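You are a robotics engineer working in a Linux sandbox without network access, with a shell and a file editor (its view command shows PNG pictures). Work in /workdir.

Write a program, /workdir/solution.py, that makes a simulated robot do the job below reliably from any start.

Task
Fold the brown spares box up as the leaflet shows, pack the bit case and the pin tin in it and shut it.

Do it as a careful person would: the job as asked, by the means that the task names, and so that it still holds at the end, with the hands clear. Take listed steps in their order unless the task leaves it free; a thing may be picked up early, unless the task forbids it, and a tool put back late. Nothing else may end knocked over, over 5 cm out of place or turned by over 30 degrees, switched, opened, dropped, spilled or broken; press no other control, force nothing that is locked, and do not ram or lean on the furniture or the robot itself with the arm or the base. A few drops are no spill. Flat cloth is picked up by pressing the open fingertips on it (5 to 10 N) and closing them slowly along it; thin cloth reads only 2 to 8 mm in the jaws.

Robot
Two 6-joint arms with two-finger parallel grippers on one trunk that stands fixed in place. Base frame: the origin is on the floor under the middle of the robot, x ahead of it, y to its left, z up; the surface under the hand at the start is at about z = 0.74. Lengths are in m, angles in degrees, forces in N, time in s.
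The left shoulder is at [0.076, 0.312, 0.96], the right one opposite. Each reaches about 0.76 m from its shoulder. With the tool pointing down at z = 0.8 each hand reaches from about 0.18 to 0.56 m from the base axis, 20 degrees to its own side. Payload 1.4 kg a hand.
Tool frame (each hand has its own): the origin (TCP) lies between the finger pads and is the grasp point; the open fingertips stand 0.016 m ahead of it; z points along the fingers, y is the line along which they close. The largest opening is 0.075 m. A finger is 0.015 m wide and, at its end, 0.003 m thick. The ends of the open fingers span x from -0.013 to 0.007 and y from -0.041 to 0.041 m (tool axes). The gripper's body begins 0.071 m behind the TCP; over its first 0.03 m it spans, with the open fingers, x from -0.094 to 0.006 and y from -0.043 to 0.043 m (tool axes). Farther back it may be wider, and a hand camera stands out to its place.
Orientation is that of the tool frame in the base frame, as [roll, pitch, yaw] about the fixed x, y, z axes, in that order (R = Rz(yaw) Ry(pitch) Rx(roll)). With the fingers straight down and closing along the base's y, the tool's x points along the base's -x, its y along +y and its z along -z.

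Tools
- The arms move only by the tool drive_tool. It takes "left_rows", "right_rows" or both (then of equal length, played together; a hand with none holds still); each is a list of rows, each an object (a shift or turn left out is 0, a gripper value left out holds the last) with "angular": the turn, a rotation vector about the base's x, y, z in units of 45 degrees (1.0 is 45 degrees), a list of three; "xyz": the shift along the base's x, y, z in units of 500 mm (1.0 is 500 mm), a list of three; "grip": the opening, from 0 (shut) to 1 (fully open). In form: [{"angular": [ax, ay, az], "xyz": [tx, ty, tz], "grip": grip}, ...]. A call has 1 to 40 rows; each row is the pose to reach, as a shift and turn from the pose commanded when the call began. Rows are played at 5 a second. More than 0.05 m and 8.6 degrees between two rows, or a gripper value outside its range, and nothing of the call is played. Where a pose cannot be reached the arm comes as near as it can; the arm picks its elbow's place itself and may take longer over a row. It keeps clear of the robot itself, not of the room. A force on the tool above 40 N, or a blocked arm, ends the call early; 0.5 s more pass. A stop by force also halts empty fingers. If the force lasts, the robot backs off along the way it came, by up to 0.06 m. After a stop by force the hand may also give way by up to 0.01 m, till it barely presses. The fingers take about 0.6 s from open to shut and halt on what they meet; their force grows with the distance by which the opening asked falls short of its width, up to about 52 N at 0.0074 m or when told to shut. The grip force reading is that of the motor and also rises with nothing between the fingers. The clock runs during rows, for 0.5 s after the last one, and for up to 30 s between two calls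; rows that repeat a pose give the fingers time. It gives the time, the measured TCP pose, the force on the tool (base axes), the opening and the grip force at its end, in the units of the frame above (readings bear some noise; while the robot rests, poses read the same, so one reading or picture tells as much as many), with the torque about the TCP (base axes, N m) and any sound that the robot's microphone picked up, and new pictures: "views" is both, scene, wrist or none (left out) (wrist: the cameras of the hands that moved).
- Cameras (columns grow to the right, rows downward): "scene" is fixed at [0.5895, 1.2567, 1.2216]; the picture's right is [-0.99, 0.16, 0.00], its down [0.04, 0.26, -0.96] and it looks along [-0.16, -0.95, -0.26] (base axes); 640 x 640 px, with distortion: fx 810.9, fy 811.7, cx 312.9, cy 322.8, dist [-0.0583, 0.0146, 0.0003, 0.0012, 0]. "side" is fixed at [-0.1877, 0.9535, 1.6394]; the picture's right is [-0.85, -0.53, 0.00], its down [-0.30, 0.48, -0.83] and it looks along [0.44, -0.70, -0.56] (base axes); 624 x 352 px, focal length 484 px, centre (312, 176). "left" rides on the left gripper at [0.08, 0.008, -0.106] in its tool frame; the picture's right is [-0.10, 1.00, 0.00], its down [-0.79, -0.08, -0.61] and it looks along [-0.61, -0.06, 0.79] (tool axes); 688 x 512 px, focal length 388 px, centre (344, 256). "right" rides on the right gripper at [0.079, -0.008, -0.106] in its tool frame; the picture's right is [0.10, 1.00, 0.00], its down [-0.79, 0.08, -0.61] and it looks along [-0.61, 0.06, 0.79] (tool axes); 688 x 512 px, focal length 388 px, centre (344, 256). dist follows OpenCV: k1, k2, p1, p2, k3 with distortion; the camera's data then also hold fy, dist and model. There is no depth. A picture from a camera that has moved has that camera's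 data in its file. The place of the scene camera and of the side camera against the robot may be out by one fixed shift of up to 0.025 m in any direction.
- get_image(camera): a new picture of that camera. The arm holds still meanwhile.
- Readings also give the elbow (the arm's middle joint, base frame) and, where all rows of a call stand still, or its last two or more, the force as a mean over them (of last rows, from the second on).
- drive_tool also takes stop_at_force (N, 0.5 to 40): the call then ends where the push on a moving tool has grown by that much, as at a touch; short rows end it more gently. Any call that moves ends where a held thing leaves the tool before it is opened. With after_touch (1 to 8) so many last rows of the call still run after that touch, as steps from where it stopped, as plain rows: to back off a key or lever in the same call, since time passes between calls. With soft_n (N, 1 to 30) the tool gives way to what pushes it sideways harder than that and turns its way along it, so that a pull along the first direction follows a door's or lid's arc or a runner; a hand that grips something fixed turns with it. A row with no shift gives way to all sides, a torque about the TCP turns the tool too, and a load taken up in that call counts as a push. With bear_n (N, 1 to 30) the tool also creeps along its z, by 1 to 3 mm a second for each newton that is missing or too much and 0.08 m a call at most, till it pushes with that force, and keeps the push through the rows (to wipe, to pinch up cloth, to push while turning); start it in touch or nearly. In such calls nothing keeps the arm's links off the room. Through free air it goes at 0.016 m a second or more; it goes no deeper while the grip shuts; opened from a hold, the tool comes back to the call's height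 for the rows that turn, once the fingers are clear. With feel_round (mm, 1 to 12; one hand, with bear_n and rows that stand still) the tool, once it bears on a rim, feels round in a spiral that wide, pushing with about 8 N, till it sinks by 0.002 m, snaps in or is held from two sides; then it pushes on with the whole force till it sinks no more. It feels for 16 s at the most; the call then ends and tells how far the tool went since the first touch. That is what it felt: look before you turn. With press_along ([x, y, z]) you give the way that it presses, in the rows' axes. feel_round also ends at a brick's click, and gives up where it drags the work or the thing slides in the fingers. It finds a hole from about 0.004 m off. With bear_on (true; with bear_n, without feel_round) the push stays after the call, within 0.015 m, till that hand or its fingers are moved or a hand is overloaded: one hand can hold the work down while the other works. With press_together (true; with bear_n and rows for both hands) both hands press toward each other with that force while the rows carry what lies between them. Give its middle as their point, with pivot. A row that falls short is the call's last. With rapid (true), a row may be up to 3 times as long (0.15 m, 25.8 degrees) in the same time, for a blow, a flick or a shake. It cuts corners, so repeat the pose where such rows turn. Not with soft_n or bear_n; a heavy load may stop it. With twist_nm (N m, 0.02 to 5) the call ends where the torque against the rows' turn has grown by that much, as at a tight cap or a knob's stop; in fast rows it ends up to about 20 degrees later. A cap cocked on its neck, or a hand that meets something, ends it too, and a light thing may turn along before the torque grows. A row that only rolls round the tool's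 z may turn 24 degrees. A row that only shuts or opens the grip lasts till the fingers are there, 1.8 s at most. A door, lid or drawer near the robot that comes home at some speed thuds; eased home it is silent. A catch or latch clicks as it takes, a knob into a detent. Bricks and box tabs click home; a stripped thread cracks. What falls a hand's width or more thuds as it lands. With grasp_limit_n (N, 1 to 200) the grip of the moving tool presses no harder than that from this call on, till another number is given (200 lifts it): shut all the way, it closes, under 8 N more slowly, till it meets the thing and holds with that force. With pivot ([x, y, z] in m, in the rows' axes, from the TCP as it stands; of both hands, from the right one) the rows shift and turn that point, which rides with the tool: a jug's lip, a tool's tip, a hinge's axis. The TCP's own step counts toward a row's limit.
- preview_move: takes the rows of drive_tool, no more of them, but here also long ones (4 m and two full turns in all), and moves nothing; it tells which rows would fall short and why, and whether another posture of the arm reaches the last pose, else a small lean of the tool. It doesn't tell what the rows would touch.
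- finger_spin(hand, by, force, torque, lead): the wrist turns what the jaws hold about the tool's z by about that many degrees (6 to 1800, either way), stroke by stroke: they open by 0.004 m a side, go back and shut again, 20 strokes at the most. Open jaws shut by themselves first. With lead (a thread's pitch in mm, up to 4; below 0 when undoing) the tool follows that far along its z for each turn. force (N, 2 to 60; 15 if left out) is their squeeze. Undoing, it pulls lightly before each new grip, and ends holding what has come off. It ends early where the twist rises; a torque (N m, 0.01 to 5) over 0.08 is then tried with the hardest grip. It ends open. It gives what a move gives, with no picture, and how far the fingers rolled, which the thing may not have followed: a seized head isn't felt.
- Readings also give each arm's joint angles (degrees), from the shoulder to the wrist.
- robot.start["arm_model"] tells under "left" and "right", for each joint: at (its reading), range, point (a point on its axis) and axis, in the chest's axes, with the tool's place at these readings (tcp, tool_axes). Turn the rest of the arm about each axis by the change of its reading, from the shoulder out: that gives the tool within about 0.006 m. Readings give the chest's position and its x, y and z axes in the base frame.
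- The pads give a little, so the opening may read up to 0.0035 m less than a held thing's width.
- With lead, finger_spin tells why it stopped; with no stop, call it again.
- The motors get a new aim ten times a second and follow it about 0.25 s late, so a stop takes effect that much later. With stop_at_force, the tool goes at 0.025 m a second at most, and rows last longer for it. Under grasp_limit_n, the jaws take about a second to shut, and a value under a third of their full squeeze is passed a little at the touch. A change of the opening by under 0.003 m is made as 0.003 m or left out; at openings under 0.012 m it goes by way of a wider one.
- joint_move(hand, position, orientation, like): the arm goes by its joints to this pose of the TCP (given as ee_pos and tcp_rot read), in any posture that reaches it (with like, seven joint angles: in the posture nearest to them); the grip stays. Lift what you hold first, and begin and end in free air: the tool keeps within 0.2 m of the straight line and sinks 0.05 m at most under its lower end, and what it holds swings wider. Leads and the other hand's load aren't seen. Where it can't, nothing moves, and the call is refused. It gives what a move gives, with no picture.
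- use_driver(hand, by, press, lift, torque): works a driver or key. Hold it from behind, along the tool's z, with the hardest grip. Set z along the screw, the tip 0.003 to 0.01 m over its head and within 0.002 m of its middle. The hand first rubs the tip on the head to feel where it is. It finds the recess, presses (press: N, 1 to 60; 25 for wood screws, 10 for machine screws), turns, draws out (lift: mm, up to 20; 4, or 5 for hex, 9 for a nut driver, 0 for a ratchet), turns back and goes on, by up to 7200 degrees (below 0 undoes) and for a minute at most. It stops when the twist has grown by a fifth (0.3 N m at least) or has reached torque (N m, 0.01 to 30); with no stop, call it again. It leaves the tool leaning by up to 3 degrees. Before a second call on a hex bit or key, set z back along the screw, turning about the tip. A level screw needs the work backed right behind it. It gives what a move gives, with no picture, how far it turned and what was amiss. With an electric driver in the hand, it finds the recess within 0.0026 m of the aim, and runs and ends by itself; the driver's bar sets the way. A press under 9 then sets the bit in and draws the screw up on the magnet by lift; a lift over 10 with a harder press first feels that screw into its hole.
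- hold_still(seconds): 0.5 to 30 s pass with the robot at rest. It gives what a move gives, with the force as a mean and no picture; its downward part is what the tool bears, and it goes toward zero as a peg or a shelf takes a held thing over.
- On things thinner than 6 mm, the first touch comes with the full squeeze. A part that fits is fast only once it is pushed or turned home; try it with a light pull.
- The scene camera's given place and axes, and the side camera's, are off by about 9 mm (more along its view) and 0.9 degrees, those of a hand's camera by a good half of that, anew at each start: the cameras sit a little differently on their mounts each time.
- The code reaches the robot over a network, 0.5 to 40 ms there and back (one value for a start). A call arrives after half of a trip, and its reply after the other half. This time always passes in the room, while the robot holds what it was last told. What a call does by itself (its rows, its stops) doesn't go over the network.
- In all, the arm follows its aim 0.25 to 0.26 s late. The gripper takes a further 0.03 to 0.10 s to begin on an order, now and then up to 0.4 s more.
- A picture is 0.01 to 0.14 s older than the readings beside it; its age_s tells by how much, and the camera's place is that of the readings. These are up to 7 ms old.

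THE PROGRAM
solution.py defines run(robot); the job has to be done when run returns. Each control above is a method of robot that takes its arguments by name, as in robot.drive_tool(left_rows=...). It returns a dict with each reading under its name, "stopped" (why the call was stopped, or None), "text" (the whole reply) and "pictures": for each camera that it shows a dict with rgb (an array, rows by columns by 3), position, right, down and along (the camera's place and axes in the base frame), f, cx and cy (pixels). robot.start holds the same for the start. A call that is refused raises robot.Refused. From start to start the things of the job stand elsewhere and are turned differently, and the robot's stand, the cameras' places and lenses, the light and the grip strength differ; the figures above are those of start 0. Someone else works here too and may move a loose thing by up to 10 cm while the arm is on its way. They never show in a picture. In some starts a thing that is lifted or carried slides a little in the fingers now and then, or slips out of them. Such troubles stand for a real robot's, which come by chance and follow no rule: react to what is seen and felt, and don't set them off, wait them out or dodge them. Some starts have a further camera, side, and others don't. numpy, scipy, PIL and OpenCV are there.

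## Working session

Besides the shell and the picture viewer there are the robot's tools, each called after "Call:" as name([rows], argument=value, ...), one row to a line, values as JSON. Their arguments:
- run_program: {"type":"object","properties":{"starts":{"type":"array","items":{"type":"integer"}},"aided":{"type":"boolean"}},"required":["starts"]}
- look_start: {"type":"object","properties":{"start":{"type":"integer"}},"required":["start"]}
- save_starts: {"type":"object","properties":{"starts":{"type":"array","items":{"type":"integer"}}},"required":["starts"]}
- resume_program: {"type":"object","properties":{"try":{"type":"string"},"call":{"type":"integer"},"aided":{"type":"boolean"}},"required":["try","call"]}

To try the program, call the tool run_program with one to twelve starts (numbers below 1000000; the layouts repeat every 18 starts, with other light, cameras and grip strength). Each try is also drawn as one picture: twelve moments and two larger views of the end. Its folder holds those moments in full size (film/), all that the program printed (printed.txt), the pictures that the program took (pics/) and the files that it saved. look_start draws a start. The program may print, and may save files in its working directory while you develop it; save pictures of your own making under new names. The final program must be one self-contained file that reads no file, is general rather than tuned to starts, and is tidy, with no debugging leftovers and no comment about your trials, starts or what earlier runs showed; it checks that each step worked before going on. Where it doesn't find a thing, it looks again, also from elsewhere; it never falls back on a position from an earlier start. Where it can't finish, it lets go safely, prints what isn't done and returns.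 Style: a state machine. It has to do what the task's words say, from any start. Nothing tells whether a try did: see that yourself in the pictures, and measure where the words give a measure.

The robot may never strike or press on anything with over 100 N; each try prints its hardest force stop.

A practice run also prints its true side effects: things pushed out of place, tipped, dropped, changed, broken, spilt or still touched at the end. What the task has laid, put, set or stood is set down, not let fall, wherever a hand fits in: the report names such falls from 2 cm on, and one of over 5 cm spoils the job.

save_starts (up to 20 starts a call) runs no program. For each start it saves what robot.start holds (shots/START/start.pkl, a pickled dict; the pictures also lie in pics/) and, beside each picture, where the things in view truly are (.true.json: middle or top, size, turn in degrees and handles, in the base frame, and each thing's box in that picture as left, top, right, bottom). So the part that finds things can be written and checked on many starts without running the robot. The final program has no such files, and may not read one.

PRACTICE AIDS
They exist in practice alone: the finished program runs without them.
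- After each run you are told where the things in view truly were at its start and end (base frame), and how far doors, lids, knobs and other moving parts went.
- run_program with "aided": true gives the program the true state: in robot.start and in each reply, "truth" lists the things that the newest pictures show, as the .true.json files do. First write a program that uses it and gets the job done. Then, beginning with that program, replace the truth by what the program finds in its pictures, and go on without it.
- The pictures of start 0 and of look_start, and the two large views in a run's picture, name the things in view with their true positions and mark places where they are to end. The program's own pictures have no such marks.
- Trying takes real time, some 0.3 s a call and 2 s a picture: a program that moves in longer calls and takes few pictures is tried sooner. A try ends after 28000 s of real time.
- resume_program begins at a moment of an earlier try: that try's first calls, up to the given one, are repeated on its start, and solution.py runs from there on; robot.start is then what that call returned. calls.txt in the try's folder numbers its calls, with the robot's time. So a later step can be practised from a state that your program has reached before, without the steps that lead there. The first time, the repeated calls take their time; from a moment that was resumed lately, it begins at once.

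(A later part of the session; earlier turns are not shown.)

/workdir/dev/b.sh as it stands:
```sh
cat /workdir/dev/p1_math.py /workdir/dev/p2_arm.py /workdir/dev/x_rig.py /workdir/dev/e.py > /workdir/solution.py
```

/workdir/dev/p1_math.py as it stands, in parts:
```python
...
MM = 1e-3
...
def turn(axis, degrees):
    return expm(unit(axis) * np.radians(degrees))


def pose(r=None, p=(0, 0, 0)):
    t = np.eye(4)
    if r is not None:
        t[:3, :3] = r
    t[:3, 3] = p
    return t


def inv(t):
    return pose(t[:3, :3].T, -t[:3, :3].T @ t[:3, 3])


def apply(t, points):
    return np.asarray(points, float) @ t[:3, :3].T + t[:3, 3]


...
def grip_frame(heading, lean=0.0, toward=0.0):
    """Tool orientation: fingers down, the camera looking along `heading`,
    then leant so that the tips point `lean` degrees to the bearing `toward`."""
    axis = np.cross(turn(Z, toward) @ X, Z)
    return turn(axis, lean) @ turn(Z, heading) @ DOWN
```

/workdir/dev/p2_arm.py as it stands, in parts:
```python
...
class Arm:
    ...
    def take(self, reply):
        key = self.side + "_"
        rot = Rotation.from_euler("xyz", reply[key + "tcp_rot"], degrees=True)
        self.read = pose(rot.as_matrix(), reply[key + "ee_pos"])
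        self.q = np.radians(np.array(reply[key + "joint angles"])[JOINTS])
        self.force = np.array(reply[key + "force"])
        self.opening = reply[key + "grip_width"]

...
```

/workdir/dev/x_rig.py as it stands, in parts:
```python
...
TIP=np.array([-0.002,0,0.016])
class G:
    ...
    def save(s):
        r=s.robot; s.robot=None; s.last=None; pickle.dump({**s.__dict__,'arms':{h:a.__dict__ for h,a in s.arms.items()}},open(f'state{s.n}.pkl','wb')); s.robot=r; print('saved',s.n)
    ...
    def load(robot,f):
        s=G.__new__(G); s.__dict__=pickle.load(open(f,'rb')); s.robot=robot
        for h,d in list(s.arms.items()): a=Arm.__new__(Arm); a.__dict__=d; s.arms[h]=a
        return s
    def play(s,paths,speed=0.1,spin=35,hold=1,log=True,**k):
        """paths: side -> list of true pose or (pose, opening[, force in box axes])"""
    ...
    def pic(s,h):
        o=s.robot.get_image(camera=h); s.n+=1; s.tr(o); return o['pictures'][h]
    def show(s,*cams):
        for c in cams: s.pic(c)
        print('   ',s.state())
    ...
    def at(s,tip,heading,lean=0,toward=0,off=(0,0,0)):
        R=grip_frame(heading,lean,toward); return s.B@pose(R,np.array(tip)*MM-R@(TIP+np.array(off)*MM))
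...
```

Call:
resume_program(try="005_start1", call=47, aided=true)

```text
start 1: the program ran to its end; ended at 98 s after 18 calls; force stops 0; side effects: spares is still touched; picture: runs/009_start1/film.png
truly, at the start (base frame, m): brown spares box middle [0.407, -0.049, 0.741], turned -94.0 degrees; bit case middle [0.448, -0.266, 0.749], turned -175.0 degrees; brown spares box inside top [0.409, -0.049, 0.743], turned -94.0 degrees; pin tin middle [0.47, 0.129, 0.749], turned 23.0 degrees; brown spares box right front ear middle [0.315, -0.157, 0.741], turned to -0.0 degrees (shut 90.0, open 0.0); brown spares box right side middle [0.4, -0.162, 0.741], turned to 0.0 degrees (shut 90.0, open 0.0); brown spares box right back ear middle [0.482, -0.167, 0.741], turned to 0.0 degrees (shut 90.0, open 0.0); brown spares box front wall middle [0.324, -0.044, 0.741], turned to -0.0 degrees (shut 90.0, open 0.0); brown spares box wall top middle [0.299, -0.042, 0.741], turned to -0.0 degrees (shut 90.0, open 0.0); brown spares box inner wall middle [0.275, -0.041, 0.741], turned to 0.0 degrees (shut 90.0, open 0.0); brown spares box back wall middle [0.49, -0.055, 0.741], turned to -0.0 degrees (shut 90.0, open 0.0); brown spares box right lid wing middle [0.564, -0.162, 0.741], turned to 0.0 degrees (shut 90.0, open 0.0); brown spares box left front ear middle [0.329, 0.069, 0.741], turned to -0.0 degrees (shut 90.0, open 0.0); brown spares box lid middle [0.568, -0.06, 0.741], turned to -0.0 degrees (shut 90.0, open 0.0); brown spares box left side middle [0.414, 0.064, 0.741], turned to 0.0 degrees (shut 90.0, open 0.0); box leaflet middle [0.533, -0.546, 0.873], turned -94.0 degrees
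truly, at the end (base frame, m): brown spares box middle [0.406, -0.052, 0.741], turned -93.0 degrees; bit case middle [0.448, -0.266, 0.749], turned -175.0 degrees; brown spares box inside top [0.408, -0.052, 0.743], turned -93.0 degrees; pin tin middle [0.47, 0.129, 0.749], turned 23.0 degrees; brown spares box left side middle [0.413, 0.061, 0.741], turned to 0.0 degrees (shut 90.0, open 0.0); brown spares box right side middle [0.4, -0.165, 0.741], turned to 0.1 degrees (shut 90.0, open 0.0); brown spares box front wall middle [0.323, -0.047, 0.741], turned to 0.0 degrees (shut 90.0, open 0.0); brown spares box back wall middle [0.49, -0.057, 0.741], turned to 0.1 degrees (shut 90.0, open 0.0); brown spares box left back ear middle [0.496, 0.056, 0.742], turned to 0.1 degrees (shut 90.0, open 0.0); brown spares box left front ear middle [0.328, 0.066, 0.742], turned to -0.0 degrees (shut 90.0, open 0.0); brown spares box right back ear middle [0.482, -0.169, 0.742], turned to 0.1 degrees (shut 90.0, open 0.0); brown spares box right front ear middle [0.314, -0.159, 0.742], turned to 0.0 degrees (shut 90.0, open 0.0); brown spares box wall top middle [0.298, -0.045, 0.742], turned to -0.0 degrees (shut 90.0, open 0.0); brown spares box inner wall middle [0.274, -0.044, 0.742], turned to -0.0 degrees (shut 90.0, open 0.0); brown spares box lid middle [0.567, -0.061, 0.742], turned to -0.0 degrees (shut 90.0, open 0.0); brown spares box right lid wing middle [0.564, -0.164, 0.742], turned to 0.0 degrees (shut 90.0, open 0.0)
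truly, parts that move: brown spares box right front ear turns from 90 (shut) to 0 (open) degrees: -0 at the start, -0 to -0 on the way, 0 at the end; brown spares box right side turns from 90 (shut) to 0 (open) degrees: 0 at the start, 0 to 0.1 on the way, 0.1 at the end; brown spares box right back ear turns from 90 (shut) to 0 (open) degrees: 0 at the start, 0 to 0.1 on the way, 0.1 at the end; brown spares box front wall turns from 90 (shut) to 0 (open) degrees: -0 at the start, -0 to -0 on the way, 0 at the end; brown spares box wall top turns from 90 (shut) to 0 (open) degrees: -0 at the start, -0 to -0 on the way, -0 at the end; brown spares box inner wall turns from 90 (shut) to 0 (open) degrees: 0 at the start, 0 to 0 on the way, -0 at the end; brown spares box back wall turns from 90 (shut) to 0 (open) degrees: -0 at the start, -0 to 0.1 on the way, 0.1 at the end; brown spares box right lid wing turns from 90 (shut) to 0 (open) degrees: 0 at the start, 0 to 0 on the way, 0 at the end
#48 r tip [  0.6 -42.4   2.3] rot [-0.4 -0.1 -0.3] F [-0.8 -1.8 18.7] w 0 
#49 l tip [  1.3 128.6   0.3] rot [-1.2 -0.4 -0.2] F [-1.7 11.6  5.1] w 30 
#50 l tip [  1.7 127.2   3.3] rot [-0.9 -0.2 -0.1] F [-0.  11.  -0.9] w 30 ls=4
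#51 l tip [  1.8 127.1   3.3] rot [-0.9 -0.3 -0.1] F [-0.7 10.7 -0.6] w 30 ls=4
#52 l tip [  1.7 126.9   3.4] rot [-0.9 -0.3 -0.1] F [ 0.3 10.9 -1. ] w 30 ls=4
#53 l tip [  1.6 126.8   3.4] rot [-0.5 -0.4  0.1] F [ 0.2  9.9 -0.7] w 30 ls=4
#54 l tip [  1.5 126.5   5.6] rot [-0.2 -0.3 -0.1] F [-0.3 10.4 -1.1] w 30 ls=6 box [ 0. -2.  0.] 0 t0
#55 l tip [  1.4 126.3   6. ] rot [-0.1 -0.4 -0. ] F [ 3.2 10.  -2.2] w 30 ls=6 box [ 0. -2.  0.] 0 t0
#56 l tip [  1.3 126.2   7.1] rot [ 0.3 -0.3 -0. ] F [ 0.2 10.4 -1.4] w 30 ls=8 box [ 0. -2.  0.] 0 t0
#57 l tip [  1.2 126.1   7.4] rot [ 0.4 -0.4 -0.1] F [ 0.6 11.  -0.7] w 30 ls=8 box [ 0. -2.  0.] 0 t0
#58 l tip [  1.  126.3   7.7] rot [ 0.7 -0.2 -0.2] F [-0.2  9.9 -1.1] w 30 ls=9 box [ 0. -2.  0.] 0 t0
#59 l tip [  0.9 126.4   7.7] rot [ 1.7 -0.1 -0.1] F [ 0.6  9.4 -0.3] w 30 ls=9 box [ 0. -2.  0.] 0 t0
#60 l tip [  0.8 126.5   7.6] rot [ 3.1  0.1 -0.1] F [ 0.4  8.7 -1.1] w 30 ls=9 box [ 0. -2.  0.] 0 t0
#61 l tip [  0.9 126.7   6.5] rot [ 4.7  0.  -0.2] F [ 4.5  6.7 -1.7] w 30 ls=7 box [-1. -3.  0.] 0 t0
    ls=7 box [-1. -3.  0.] 0 t0
#63 l tip [  0.2 130.9  42.3] rot [ 0.3 -0.2  0.1] F [ 1.5 -0.8 -0.8] w 29  box [-1. -3.  0.] 1 t0
     box [-1. -3.  0.] 1 t0
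saved 65
```

```bash
cd /workdir; cat > dev/e.py <<'E'
def run(robot):
    g=G.load(robot,'/workdir/runs/005_start1/state47.pkl'); at=g.at; g.off={'left':np.array([0,.015,0])}
    L=lambda v,z,lean=8: at((0,v,z),0,lean,-90,(0,15,0))
    g.play({'right':[(at((0,-40,4),20,20,70),0,(0,0,-20))]})
    g.play({'left':[(L(135,0),None,(0,-2,-6)),(L(129,0),None,(0,-10,-6))]}); g.pic('left')
    ls=lambda: g.truth['B left side']['now']
    for i in range(14):
        a=ls(); c,s=np.cos(np.radians(a)),np.sin(np.radians(a)); p=apply(inv(g.B)@g.arms['left'].tool,TIP+g.off['left'])*1000
        if a>60 or p[2]>40: break
        g.play({'left':[(L(p[1]-4*s,p[2]+4*c),None,np.array((0,-c,-s))*11+np.array((0,-s,c))*min(4,2+a*.1))]},speed=.02)
    g.show('left')
    g.play({'left':[L(110,55)]},speed=.05)
    g.take(robot.hold_still(seconds=10)); g.show('left'); g.save()
E
sh dev/b.sh
```

```text
(no output)
```

Call:
resume_program(try="005_start1", call=47, aided=true)

```text
start 1: the program ran to its end; ended at 100 s after 21 calls; force stops 0; side effects: spares is still touched; picture: runs/010_start1/film.png
truly, at the start (base frame, m): brown spares box middle [0.407, -0.049, 0.741], turned -94.0 degrees; bit case middle [0.448, -0.266, 0.749], turned -175.0 degrees; brown spares box inside top [0.409, -0.049, 0.743], turned -94.0 degrees; pin tin middle [0.47, 0.129, 0.749], turned 23.0 degrees; brown spares box right front ear middle [0.315, -0.157, 0.741], turned to -0.0 degrees (shut 90.0, open 0.0); brown spares box right side middle [0.4, -0.162, 0.741], turned to 0.0 degrees (shut 90.0, open 0.0); brown spares box right back ear middle [0.482, -0.167, 0.741], turned to 0.0 degrees (shut 90.0, open 0.0); brown spares box front wall middle [0.324, -0.044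, 0.741], turned to -0.0 degrees (shut 90.0, open 0.0); brown spares box wall top middle [0.299, -0.042, 0.741], turned to -0.0 degrees (shut 90.0, open 0.0); brown spares box inner wall middle [0.275, -0.041, 0.741], turned to 0.0 degrees (shut 90.0, open 0.0); brown spares box back wall middle [0.49, -0.055, 0.741], turned to -0.0 degrees (shut 90.0, open 0.0); brown spares box right lid wing middle [0.564, -0.162, 0.741], turned to 0.0 degrees (shut 90.0, open 0.0); brown spares box left front ear middle [0.329, 0.069, 0.741], turned to -0.0 degrees (shut 90.0, open 0.0); brown spares box lid middle [0.568, -0.06, 0.741], turned to -0.0 degrees (shut 90.0, open 0.0); brown spares box left side middle [0.414, 0.064, 0.741], turned to 0.0 degrees (shut 90.0, open 0.0); box leaflet middle [0.533, -0.546, 0.873], turned -94.0 degrees
truly, at the end (base frame, m): brown spares box middle [0.406, -0.053, 0.741], turned -94.0 degrees; bit case middle [0.448, -0.266, 0.749], turned -175.0 degrees; brown spares box inside top [0.408, -0.053, 0.743], turned -94.0 degrees; pin tin middle [0.47, 0.129, 0.749], turned 23.0 degrees; brown spares box left side middle [0.414, 0.06, 0.743], turned to 2.8 degrees (shut 90.0, open 0.0); brown spares box right side middle [0.399, -0.166, 0.741], turned to 0.1 degrees (shut 90.0, open 0.0); brown spares box back wall middle [0.489, -0.059, 0.741], turned to 0.1 degrees (shut 90.0, open 0.0); brown spares box front wall middle [0.323, -0.048, 0.742], turned to 0.0 degrees (shut 90.0, open 0.0); brown spares box left front ear middle [0.328, 0.065, 0.743], turned to -0.0 degrees (shut 90.0, open 0.0); brown spares box right back ear middle [0.482, -0.171, 0.742], turned to 0.1 degrees (shut 90.0, open 0.0); brown spares box left back ear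 middle [0.496, 0.054, 0.743], turned to 0.1 degrees (shut 90.0, open 0.0); brown spares box right front ear middle [0.314, -0.161, 0.742], turned to 0.0 degrees (shut 90.0, open 0.0); brown spares box wall top middle [0.298, -0.046, 0.742], turned to -0.0 degrees (shut 90.0, open 0.0); brown spares box inner wall middle [0.274, -0.045, 0.742], turned to -0.0 degrees (shut 90.0, open 0.0); brown spares box lid middle [0.567, -0.064, 0.742], turned to -0.0 degrees (shut 90.0, open 0.0); brown spares box right lid wing middle [0.563, -0.166, 0.742], turned to 0.0 degrees (shut 90.0, open 0.0)
truly, parts that move: brown spares box right front ear turns from 90 (shut) to 0 (open) degrees: -0 at the start, -0 to -0 on the way, 0 at the end; brown spares box right side turns from 90 (shut) to 0 (open) degrees: 0 at the start, 0 to 0.1 on the way, 0.1 at the end; brown spares box right back ear turns from 90 (shut) to 0 (open) degrees: 0 at the start, 0 to 0.1 on the way, 0.1 at the end; brown spares box front wall turns from 90 (shut) to 0 (open) degrees: -0 at the start, -0 to -0 on the way, 0 at the end; brown spares box wall top turns from 90 (shut) to 0 (open) degrees: -0 at the start, -0 to -0 on the way, -0 at the end; brown spares box inner wall turns from 90 (shut) to 0 (open) degrees: 0 at the start, 0 to 0 on the way, -0 at the end; brown spares box back wall turns from 90 (shut) to 0 (open) degrees: -0 at the start, -0 to 0.1 on the way, 0.1 at the end; brown spares box right lid wing turns from 90 (shut) to 0 (open) degrees: 0 at the start, 0 to 0 on the way, 0 at the end
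#48 r tip [  0.6 -42.6   2.2] rot [-0.4  0.1 -0.3] F [ 0.5 -0.7 19.9] w 0 
#49 l tip [  1.  128.7   0.3] rot [-1.  -0.1 -0.1] F [-2.4 11.7  4.4] w 30 
#51 l tip [  1.4 127.3   2.8] rot [-0.8 -0.1 -0.1] F [-1.2 11.5 -0.9] w 30 ls=3
#52 l tip [  1.2 126.6   5.8] rot [-0.8 -0.1 -0.1] F [ 4.2  9.7 -2.4] w 30 ls=6
#53 l tip [  1.1 126.1   6.8] rot [-0.7  0.  -0. ] F [-0.2 11.3 -1.6] w 30 ls=8 box [ 0. -2.  0.] 0 t0
#54 l tip [  1.3 125.4   7.4] rot [-0.7 -0.1 -0. ] F [ 0.5 11.5 -1.4] w 30 ls=8 box [ 0. -2.  0.] 0 t0
#55 l tip [  1.2 125.    7.6] rot [-0.7 -0.1 -0. ] F [-0.2 11.7 -2.2] w 30 ls=9 box [ 0. -3.  0.] 0 t0
#56 l tip [  0.9 124.8   7.6] rot [-0.7 -0.1 -0. ] F [ 0.7 11.2 -1.5] w 30 ls=9 box [ 0. -3.  0.] 0 t0
#57 l tip [  0.9 124.7   7.7] rot [-0.7 -0.1 -0. ] F [ 0.8 11.3 -2. ] w 30 ls=9 box [ 0. -3.  0.] 0 t0
#58 l tip [  0.9 124.5   7.7] rot [-0.7 -0.1 -0. ] F [ 0.  10.8 -1.6] w 30 ls=9 box [ 0. -3.  0.] 0 t0
#59 l tip [  0.9 124.4   7.8] rot [-0.7 -0.1 -0. ] F [ 0.2 12.3 -1.5] w 30 ls=9 box [ 0. -3.  0.] 0 t0
#60 l tip [  0.8 124.2   7.8] rot [-0.7 -0.1 -0.1] F [ 0.1  9.9 -2.7] w 30 ls=9 box [-1. -3.  0.] 0 t0
#61 l tip [  0.9 123.8   9. ] rot [-0.7  0.  -0.1] F [-0.8 10.5 -0.4] w 30 ls=11 box [-1. -4.  0.] 0 t0
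#62 l tip [  0.8 123.4   9.8] rot [-0.7  0.  -0.1] F [ 0.8 11.7 -1.3] w 30 ls=12 box [-1. -4.  0.] 0 t0
#63 l tip [  0.9 123.   10.6] rot [-0.6  0.  -0.1] F [ 0.1 11.2 -0.9] w 30 ls=13 box [-1. -4.  0.] 0 t0
#64 l tip [  0.8 122.7  10.7] rot [-0.6  0.  -0. ] F [ 1.2 11.5 -0.9] w 30 ls=13 box [-1. -4.  0.] 0 t0
    ls=13 box [-1. -4.  0.] 0 t0
#66 l tip [ -2.3 109.   50.6] rot [-0.   0.4 -0.6] F [-0.8  0.6 -0.6] w 29 ls=3 box [-1. -4.  0.] 0 t0
    ls=3 box [-1. -4.  0.] 0 t0
saved 68
```

```bash
cd /workdir; cat > dev/e.py <<'E'
def run(robot):
    g=G.load(robot,'/workdir/runs/005_start1/state47.pkl'); at=g.at
    g.play({'right':[at((0,-40,80),20,20,70),at((0,-120,120),20,20,70)],'left':[at((0,140,30),0,8,0),at((0,140,30),0,8,0)]},log=False)
    def P(vi,z,th,w):
        R=turn(X,th)@grip_frame(0,8,0); off=np.array([.003,-w/2*MM,0]); g.off={'left':off}
        return g.B@pose(R,np.array([0,vi,z])*MM-R@(TIP+off))
    g.play({'left':[(P(68,25,-2,72),.072)]}); g.pic('left')
    g.play({'left':[(P(68,3,-2,72),.072),(P(68,3,-2,72),.072,(0,0,-14))]},speed=.05); g.save()
    g.play({'left':[(P(68,3,-2,66),.064,(0,0,-14))]},speed=.05); print(g.last['left_gripper_force'])
    for a in (5,10,20,30,40,50,60):
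        d=np.array([91.5+43.5*np.cos(np.radians(a))-68,43.5*np.sin(np.radians(a))-3]); w=np.hypot(*d)-1
        g.play({'left':[(P(68,3,np.degrees(np.arctan2(d[1],d[0]))+1,w),(w-2.5)*MM,(0,0,-14))]},speed=.05,spin=15); print(g.last['left_gripper_force'])
        if a in(20,60): g.pic('left')
    T=g.arms['left'].goal[0]
    g.play({'left':[(T,.075),pose(p=(0,0,.05))@T]},speed=.05)
    g.take(robot.hold_still(seconds=10)); g.show('left'); g.save()
E
sh dev/b.sh
```

```text
(no output)
```

Call:
resume_program(try="005_start1", call=47, aided=true)

```text
start 1: the program ran to its end; ended at 98 s after 17 calls; force stops 0; side effects: spares is still touched; picture: runs/011_start1/film.png
truly, at the start (base frame, m): brown spares box middle [0.407, -0.049, 0.741], turned -94.0 degrees; bit case middle [0.448, -0.266, 0.749], turned -175.0 degrees; brown spares box inside top [0.409, -0.049, 0.743], turned -94.0 degrees; pin tin middle [0.47, 0.129, 0.749], turned 23.0 degrees; brown spares box right front ear middle [0.315, -0.157, 0.741], turned to -0.0 degrees (shut 90.0, open 0.0); brown spares box right side middle [0.4, -0.162, 0.741], turned to 0.0 degrees (shut 90.0, open 0.0); brown spares box right back ear middle [0.482, -0.167, 0.741], turned to 0.0 degrees (shut 90.0, open 0.0); brown spares box front wall middle [0.324, -0.044, 0.741], turned to -0.0 degrees (shut 90.0, open 0.0); brown spares box wall top middle [0.299, -0.042, 0.741], turned to -0.0 degrees (shut 90.0, open 0.0); brown spares box inner wall middle [0.275, -0.041, 0.741], turned to 0.0 degrees (shut 90.0, open 0.0); brown spares box back wall middle [0.49, -0.055, 0.741], turned to -0.0 degrees (shut 90.0, open 0.0); brown spares box right lid wing middle [0.564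, -0.162, 0.741], turned to 0.0 degrees (shut 90.0, open 0.0); brown spares box left front ear middle [0.329, 0.069, 0.741], turned to -0.0 degrees (shut 90.0, open 0.0); brown spares box lid middle [0.568, -0.06, 0.741], turned to -0.0 degrees (shut 90.0, open 0.0); brown spares box left side middle [0.414, 0.064, 0.741], turned to 0.0 degrees (shut 90.0, open 0.0); box leaflet middle [0.533, -0.546, 0.873], turned -94.0 degrees
truly, at the end (base frame, m): brown spares box middle [0.407, -0.047, 0.741], turned -94.0 degrees; bit case middle [0.448, -0.266, 0.749], turned -175.0 degrees; brown spares box inside top [0.409, -0.047, 0.743], turned -94.0 degrees; pin tin middle [0.47, 0.129, 0.749], turned 23.0 degrees; brown spares box left side middle [0.414, 0.066, 0.742], turned to 0.2 degrees (shut 90.0, open 0.0); brown spares box left front ear middle [0.329, 0.072, 0.742], turned to 0.0 degrees (shut 90.0, open 0.0); brown spares box left back ear middle [0.497, 0.061, 0.742], turned to 0.1 degrees (shut 90.0, open 0.0); brown spares box front wall middle [0.324, -0.041, 0.742], turned to 0.0 degrees (shut 90.0, open 0.0); brown spares box back wall middle [0.49, -0.052, 0.741], turned to 0.1 degrees (shut 90.0, open 0.0); brown spares box right side middle [0.399, -0.159, 0.742], turned to 0.0 degrees (shut 90.0, open 0.0); brown spares box wall top middle [0.299, -0.039, 0.742], turned to 0.0 degrees (shut 90.0, open 0.0); brown spares box right front ear middle [0.314, -0.154, 0.742], turned to 0.0 degrees (shut 90.0, open 0.0); brown spares box right back ear middle [0.482, -0.165, 0.742], turned to 0.1 degrees (shut 90.0, open 0.0); brown spares box inner wall middle [0.275, -0.038, 0.742], turned to 0.0 degrees (shut 90.0, open 0.0); brown spares box left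 lid wing middle [0.577, 0.045, 0.742], turned to 0.1 degrees (shut 90.0, open 0.0); brown spares box lid middle [0.568, -0.057, 0.742], turned to -0.0 degrees (shut 90.0, open 0.0)
truly, parts that move: brown spares box right front ear turns from 90 (shut) to 0 (open) degrees: -0 at the start, -0 to -0 on the way, 0 at the end; brown spares box right side turns from 90 (shut) to 0 (open) degrees: 0 at the start, 0 to 0 on the way, 0 at the end; brown spares box right back ear turns from 90 (shut) to 0 (open) degrees: 0 at the start, 0 to 0.1 on the way, 0.1 at the end; brown spares box front wall turns from 90 (shut) to 0 (open) degrees: -0 at the start, -0 to -0 on the way, 0 at the end; brown spares box wall top turns from 90 (shut) to 0 (open) degrees: -0 at the start, -0 to -0 on the way, 0 at the end; brown spares box inner wall turns from 90 (shut) to 0 (open) degrees: 0 at the start, 0 to 0 on the way, 0 at the end; brown spares box back wall turns from 90 (shut) to 0 (open) degrees: -0 at the start, -0 to 0.1 on the way, 0.1 at the end; brown spares box right lid wing turns from 90 (shut) to 0 (open) degrees: 0 at the start, 0 to 0 on the way, 0 at the end
#49 l tip [ 0.8 69.7 26.1] rot [ 0.3 -0.1 -0.1] F [-1.   0.2  0.3] w 72 
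#51 l tip [-1.4 71.6  1.6] rot [0.7 0.2 0. ] F [ 0.1  0.1 14.7] w 72 
saved 51
#52 l tip [-1.6 71.8  1.5] rot [ 0.5  0.2 -0.2] F [-0.3  1.3 13.5] w 64 
0.0
#53 l tip [-1.8 71.8  1.6] rot [ 0.3  0.5 -0.1] F [-0.5  1.2 12.9] w 64 
0.2
#54 l tip [-1.7 71.7  2.1] rot [0.2 0.6 0. ] F [ 0.8  2.3 13.1] w 64 
0.0
#55 l tip [-1.3 70.5  2.3] rot [-0.   0.6  0.1] F [-1.1  0.8 13.4] w 61  box [-0.  2.  0.] 0 t0
0.0
#57 l tip [-1.6 70.4  3.2] rot [-0.1  0.8  0. ] F [-0.2  1.6 14.2] w 60  box [-0.  2.  0.] 0 t0
0.0
#58 l tip [-1.4 69.3  3.1] rot [-0.2  0.8  0. ] F [ 1.4  0.3 15.8] w 57  box [-0.  2.  0.] 0 t0
0.0
  !! margin left -90.0 [ 43.8  81.6  24.2  88.9 119.2  41.2]
#59 l tip [-4.1 71.7  1.9] rot [-0.8  1.1  0.1] F [ 2.1 -2.7 15.3] w 57  box [-0.  2.  0.] 0 t0
0.0
  !! margin left -90.0 [ 45.6 100.8 -11.7 112.2 123.7  45.1]
#60 l tip [-1.  69.5  5.5] rot [-5.2 -6.3  0.6] F [-0.2  2.  13.8] w 53  box [-0.  2.  0.] 0 t0
0.2
  !! margin left -90.0 [ 45.6  85.7   8.3 107.3 123.7  45.1]
  >> None ['left hand out of reach, approached as far as the arm can: row 3 (row 3: joint 4 at its end (1 is at the shoulder); short by 0.006 m and 1.0 degrees)']
#62 l tip [-1.9 77.2  7.9] rot [-2.9 -4.8  0.1] F [-2.   1.3 10.7] w 64  box [-0.  2.  0.] 0 t0
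     box [-0.  2.  0.] 0 t0
saved 64
```

```bash
cd /workdir; ls; ls dev runs; cat dev/p1_math.py; cat dev/p2_arm.py
```

```text
dev
pics
runs
shots
solution.py
start0
dev:
__pycache__
b.sh
calfit.py
collect.py
e.py
flat.py
kin.py
lib0.py
mont.py
p1_math.py
p2_arm.py
x_rig.py

runs:
002_start0
003_start1
004_start1
005_start1
006_start1
007_start1
008_start1
009_start1
010_start1
011_start1
import cv2
import numpy as np
from scipy.ndimage import map_coordinates
from scipy.optimize import least_squares
from scipy.spatial.transform import Rotation

MM = 1e-3
SIDES = {"left": 1, "right": -1}


# ---------------------------------------------------------------- geometry

def unit(v):
    v = np.asarray(v, float)
    return v / np.linalg.norm(v)


def expm(v):
    """Rotation matrix of a rotation vector."""
    x, y, z = v
    t = (x * x + y * y + z * z) ** 0.5
    if t < 1e-12:
        return np.eye(3)
    k = np.array([[0, -z, y], [z, 0, -x], [-y, x, 0]]) / t
    return np.eye(3) + np.sin(t) * k + (1 - np.cos(t)) * k @ k


def logm(r):
    return Rotation.from_matrix(r).as_rotvec()


def turn(axis, degrees):
    return expm(unit(axis) * np.radians(degrees))


def pose(r=None, p=(0, 0, 0)):
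    t = np.eye(4)
    if r is not None:
        t[:3, :3] = r
    t[:3, 3] = p
    return t


def inv(t):
    return pose(t[:3, :3].T, -t[:3, :3].T @ t[:3, 3])


def apply(t, points):
    return np.asarray(points, float) @ t[:3, :3].T + t[:3, 3]


def twist(x):
    return pose(expm(x[3:6]), x[:3])


def about(point, axis, degrees):
    """The motion that turns space about a line."""
    r = turn(axis, degrees)
    return pose(r, point - r @ point)


def blend(a, b, s):
    r = expm(s * logm(b[:3, :3] @ a[:3, :3].T)) @ a[:3, :3]
    return pose(r, a[:3, 3] + s * (b[:3, 3] - a[:3, 3]))


def gap(a, b):
    """Distance (m) and angle (degrees) between two poses."""
    return (np.linalg.norm(a[:3, 3] - b[:3, 3]),
            np.degrees(np.linalg.norm(logm(a[:3, :3] @ b[:3, :3].T))))


def squared(m):
    u, _, v = np.linalg.svd(m)
    return u @ v


def flat_pose(x, y, yaw, z):
    return pose(expm((0, 0, yaw)), (x, y, z))


def yaw_of(t):
    return np.arctan2(t[1, 0], t[0, 0])


def wrap(degrees):
    return (degrees + 180) % 360 - 180


X, Y, Z = np.eye(3)
DOWN = np.diag([-1.0, 1.0, -1.0])


def grip_frame(heading, lean=0.0, toward=0.0):
    """Tool orientation: fingers down, the camera looking along `heading`,
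    then leant so that the tips point `lean` degrees to the bearing `toward`."""
    axis = np.cross(turn(Z, toward) @ X, Z)
    return turn(axis, lean) @ turn(Z, heading) @ DOWN


# ---------------------------------------------------------------- arms

JOINTS = [0, 1, 3, 4, 5, 6]
MAX_OPENING = 0.075
JOINT_STIFFNESS = np.array([80.0, 80.0, 80.0, 10.0, 10.0, 10.0])


class Arm:
    """One arm: its kinematics, its calibration and the pose last commanded.
    `read` poses are those of the motors, `true` poses are calibrated."""

    def __init__(self, start, side):
        self.side, self.sign = side, SIDES[side]
        model, chest = start["arm_model"][side], np.array(start["chest position"])
        self.q0 = np.radians(np.array(model["at"])[JOINTS])
        self.limits = np.radians(np.array(model["range"])[JOINTS])
        self.points = np.array(model["point"])[JOINTS] + chest
        self.axes = np.array([unit(a) for a in np.array(model["axis"])[JOINTS]])
        self.tool0 = pose(squared(np.array(model["tool_axes"]).T), model["tcp"] + chest)
        self.offsets = np.zeros(6)
        self.mount_error = np.zeros(6)
        self.take(start)
        self.mount = inv(self.read) @ camera_pose(start["pictures"][side])
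        self.command = self.read
        self.grip = self.opening

    def take(self, reply):
        key = self.side + "_"
        rot = Rotation.from_euler("xyz", reply[key + "tcp_rot"], degrees=True)
        self.read = pose(rot.as_matrix(), reply[key + "ee_pos"])
        self.q = np.radians(np.array(reply[key + "joint angles"])[JOINTS])
        self.force = np.array(reply[key + "force"])
        self.opening = reply[key + "grip_width"]

    def chain(self, q):
        """Tool pose, joint axes and joint points for joint angles q."""
        r, p, axes, points = np.eye(3), np.zeros(3), [], []
        for axis, point, angle in zip(self.axes, self.points, q - self.q0):
            axes.append(r @ axis)
            points.append(r @ point + p)
            step = expm(axis * angle)
            p = p + r @ (point - step @ point)
            r = r @ step
        return pose(r, p) @ self.tool0, np.array(axes), np.array(points)

    def fk(self, q):
        return self.chain(q)[0]

    def ik(self, target, q=None):
        """Joint angles and their margin to the limits (degrees; < 0: out of reach)."""
        if q is None:
            away = target[:2, 3] - self.points[0, :2]
            q = [-self.sign * np.arctan2(away[1], away[0]), 0.6, 1.0, 1.0, 1.57, 0.0]
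        q, weight = np.array(q, float), np.array([1, 1, 1, 0.2, 0.2, 0.2])
        for _ in range(25):
            t, axes, points = self.chain(q)
            error = np.r_[target[:3, 3] - t[:3, 3], logm(target[:3, :3] @ t[:3, :3].T)]
            if np.abs(error).max() < 2e-5:
                q[5] = np.radians(wrap(np.degrees(q[5])))
                return q, np.degrees(min((q - self.limits[:, 0]).min(), (self.limits[:, 1] - q).min()))
            jac = np.vstack([np.cross(axes, t[:3, 3] - points).T, axes.T]) * weight[:, None]
            step = np.linalg.solve(jac.T @ jac + 1e-6 * np.eye(6), jac.T @ (error * weight))
            q += step * min(1, 0.5 / np.abs(step).max())
        return q, -90.0

    def to_true(self, read):
        return self.fk(self.ik(read, self.q)[0] + self.offsets)

    def to_read(self, true, q=None):
        """The pose to command, the joint angles and their margin, for a true pose."""
        q = self.ik(true, q)[0]
        read = self.fk(q - self.offsets)
        slack = np.minimum(q - self.offsets - self.limits[:, 0], self.limits[:, 1] - q + self.offsets)
        return read, q, np.degrees(slack.min()) if gap(self.fk(q), true)[0] < MM else -90.0

    def loaded(self, q, force, point):
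        """The pose to command so that the tool, at joint angles q, pushes with
        `force` at its `point`."""
        t, axes, points = self.chain(q)
        torque = (np.cross(apply(t, point) - points, force) * axes).sum(1)
        return self.fk(q - self.offsets + torque / JOINT_STIFFNESS)

    @property
    def tool(self):
        return self.to_true(self.read)

    @property
    def aim(self):
        return self.to_true(self.command)

    @property
    def eye(self):
        return self.mount @ twist(self.mount_error)


def camera_pose(picture):
    axes = np.array([picture["right"], picture["down"], picture["along"]]).T
    return pose(squared(axes), picture["position"])
```

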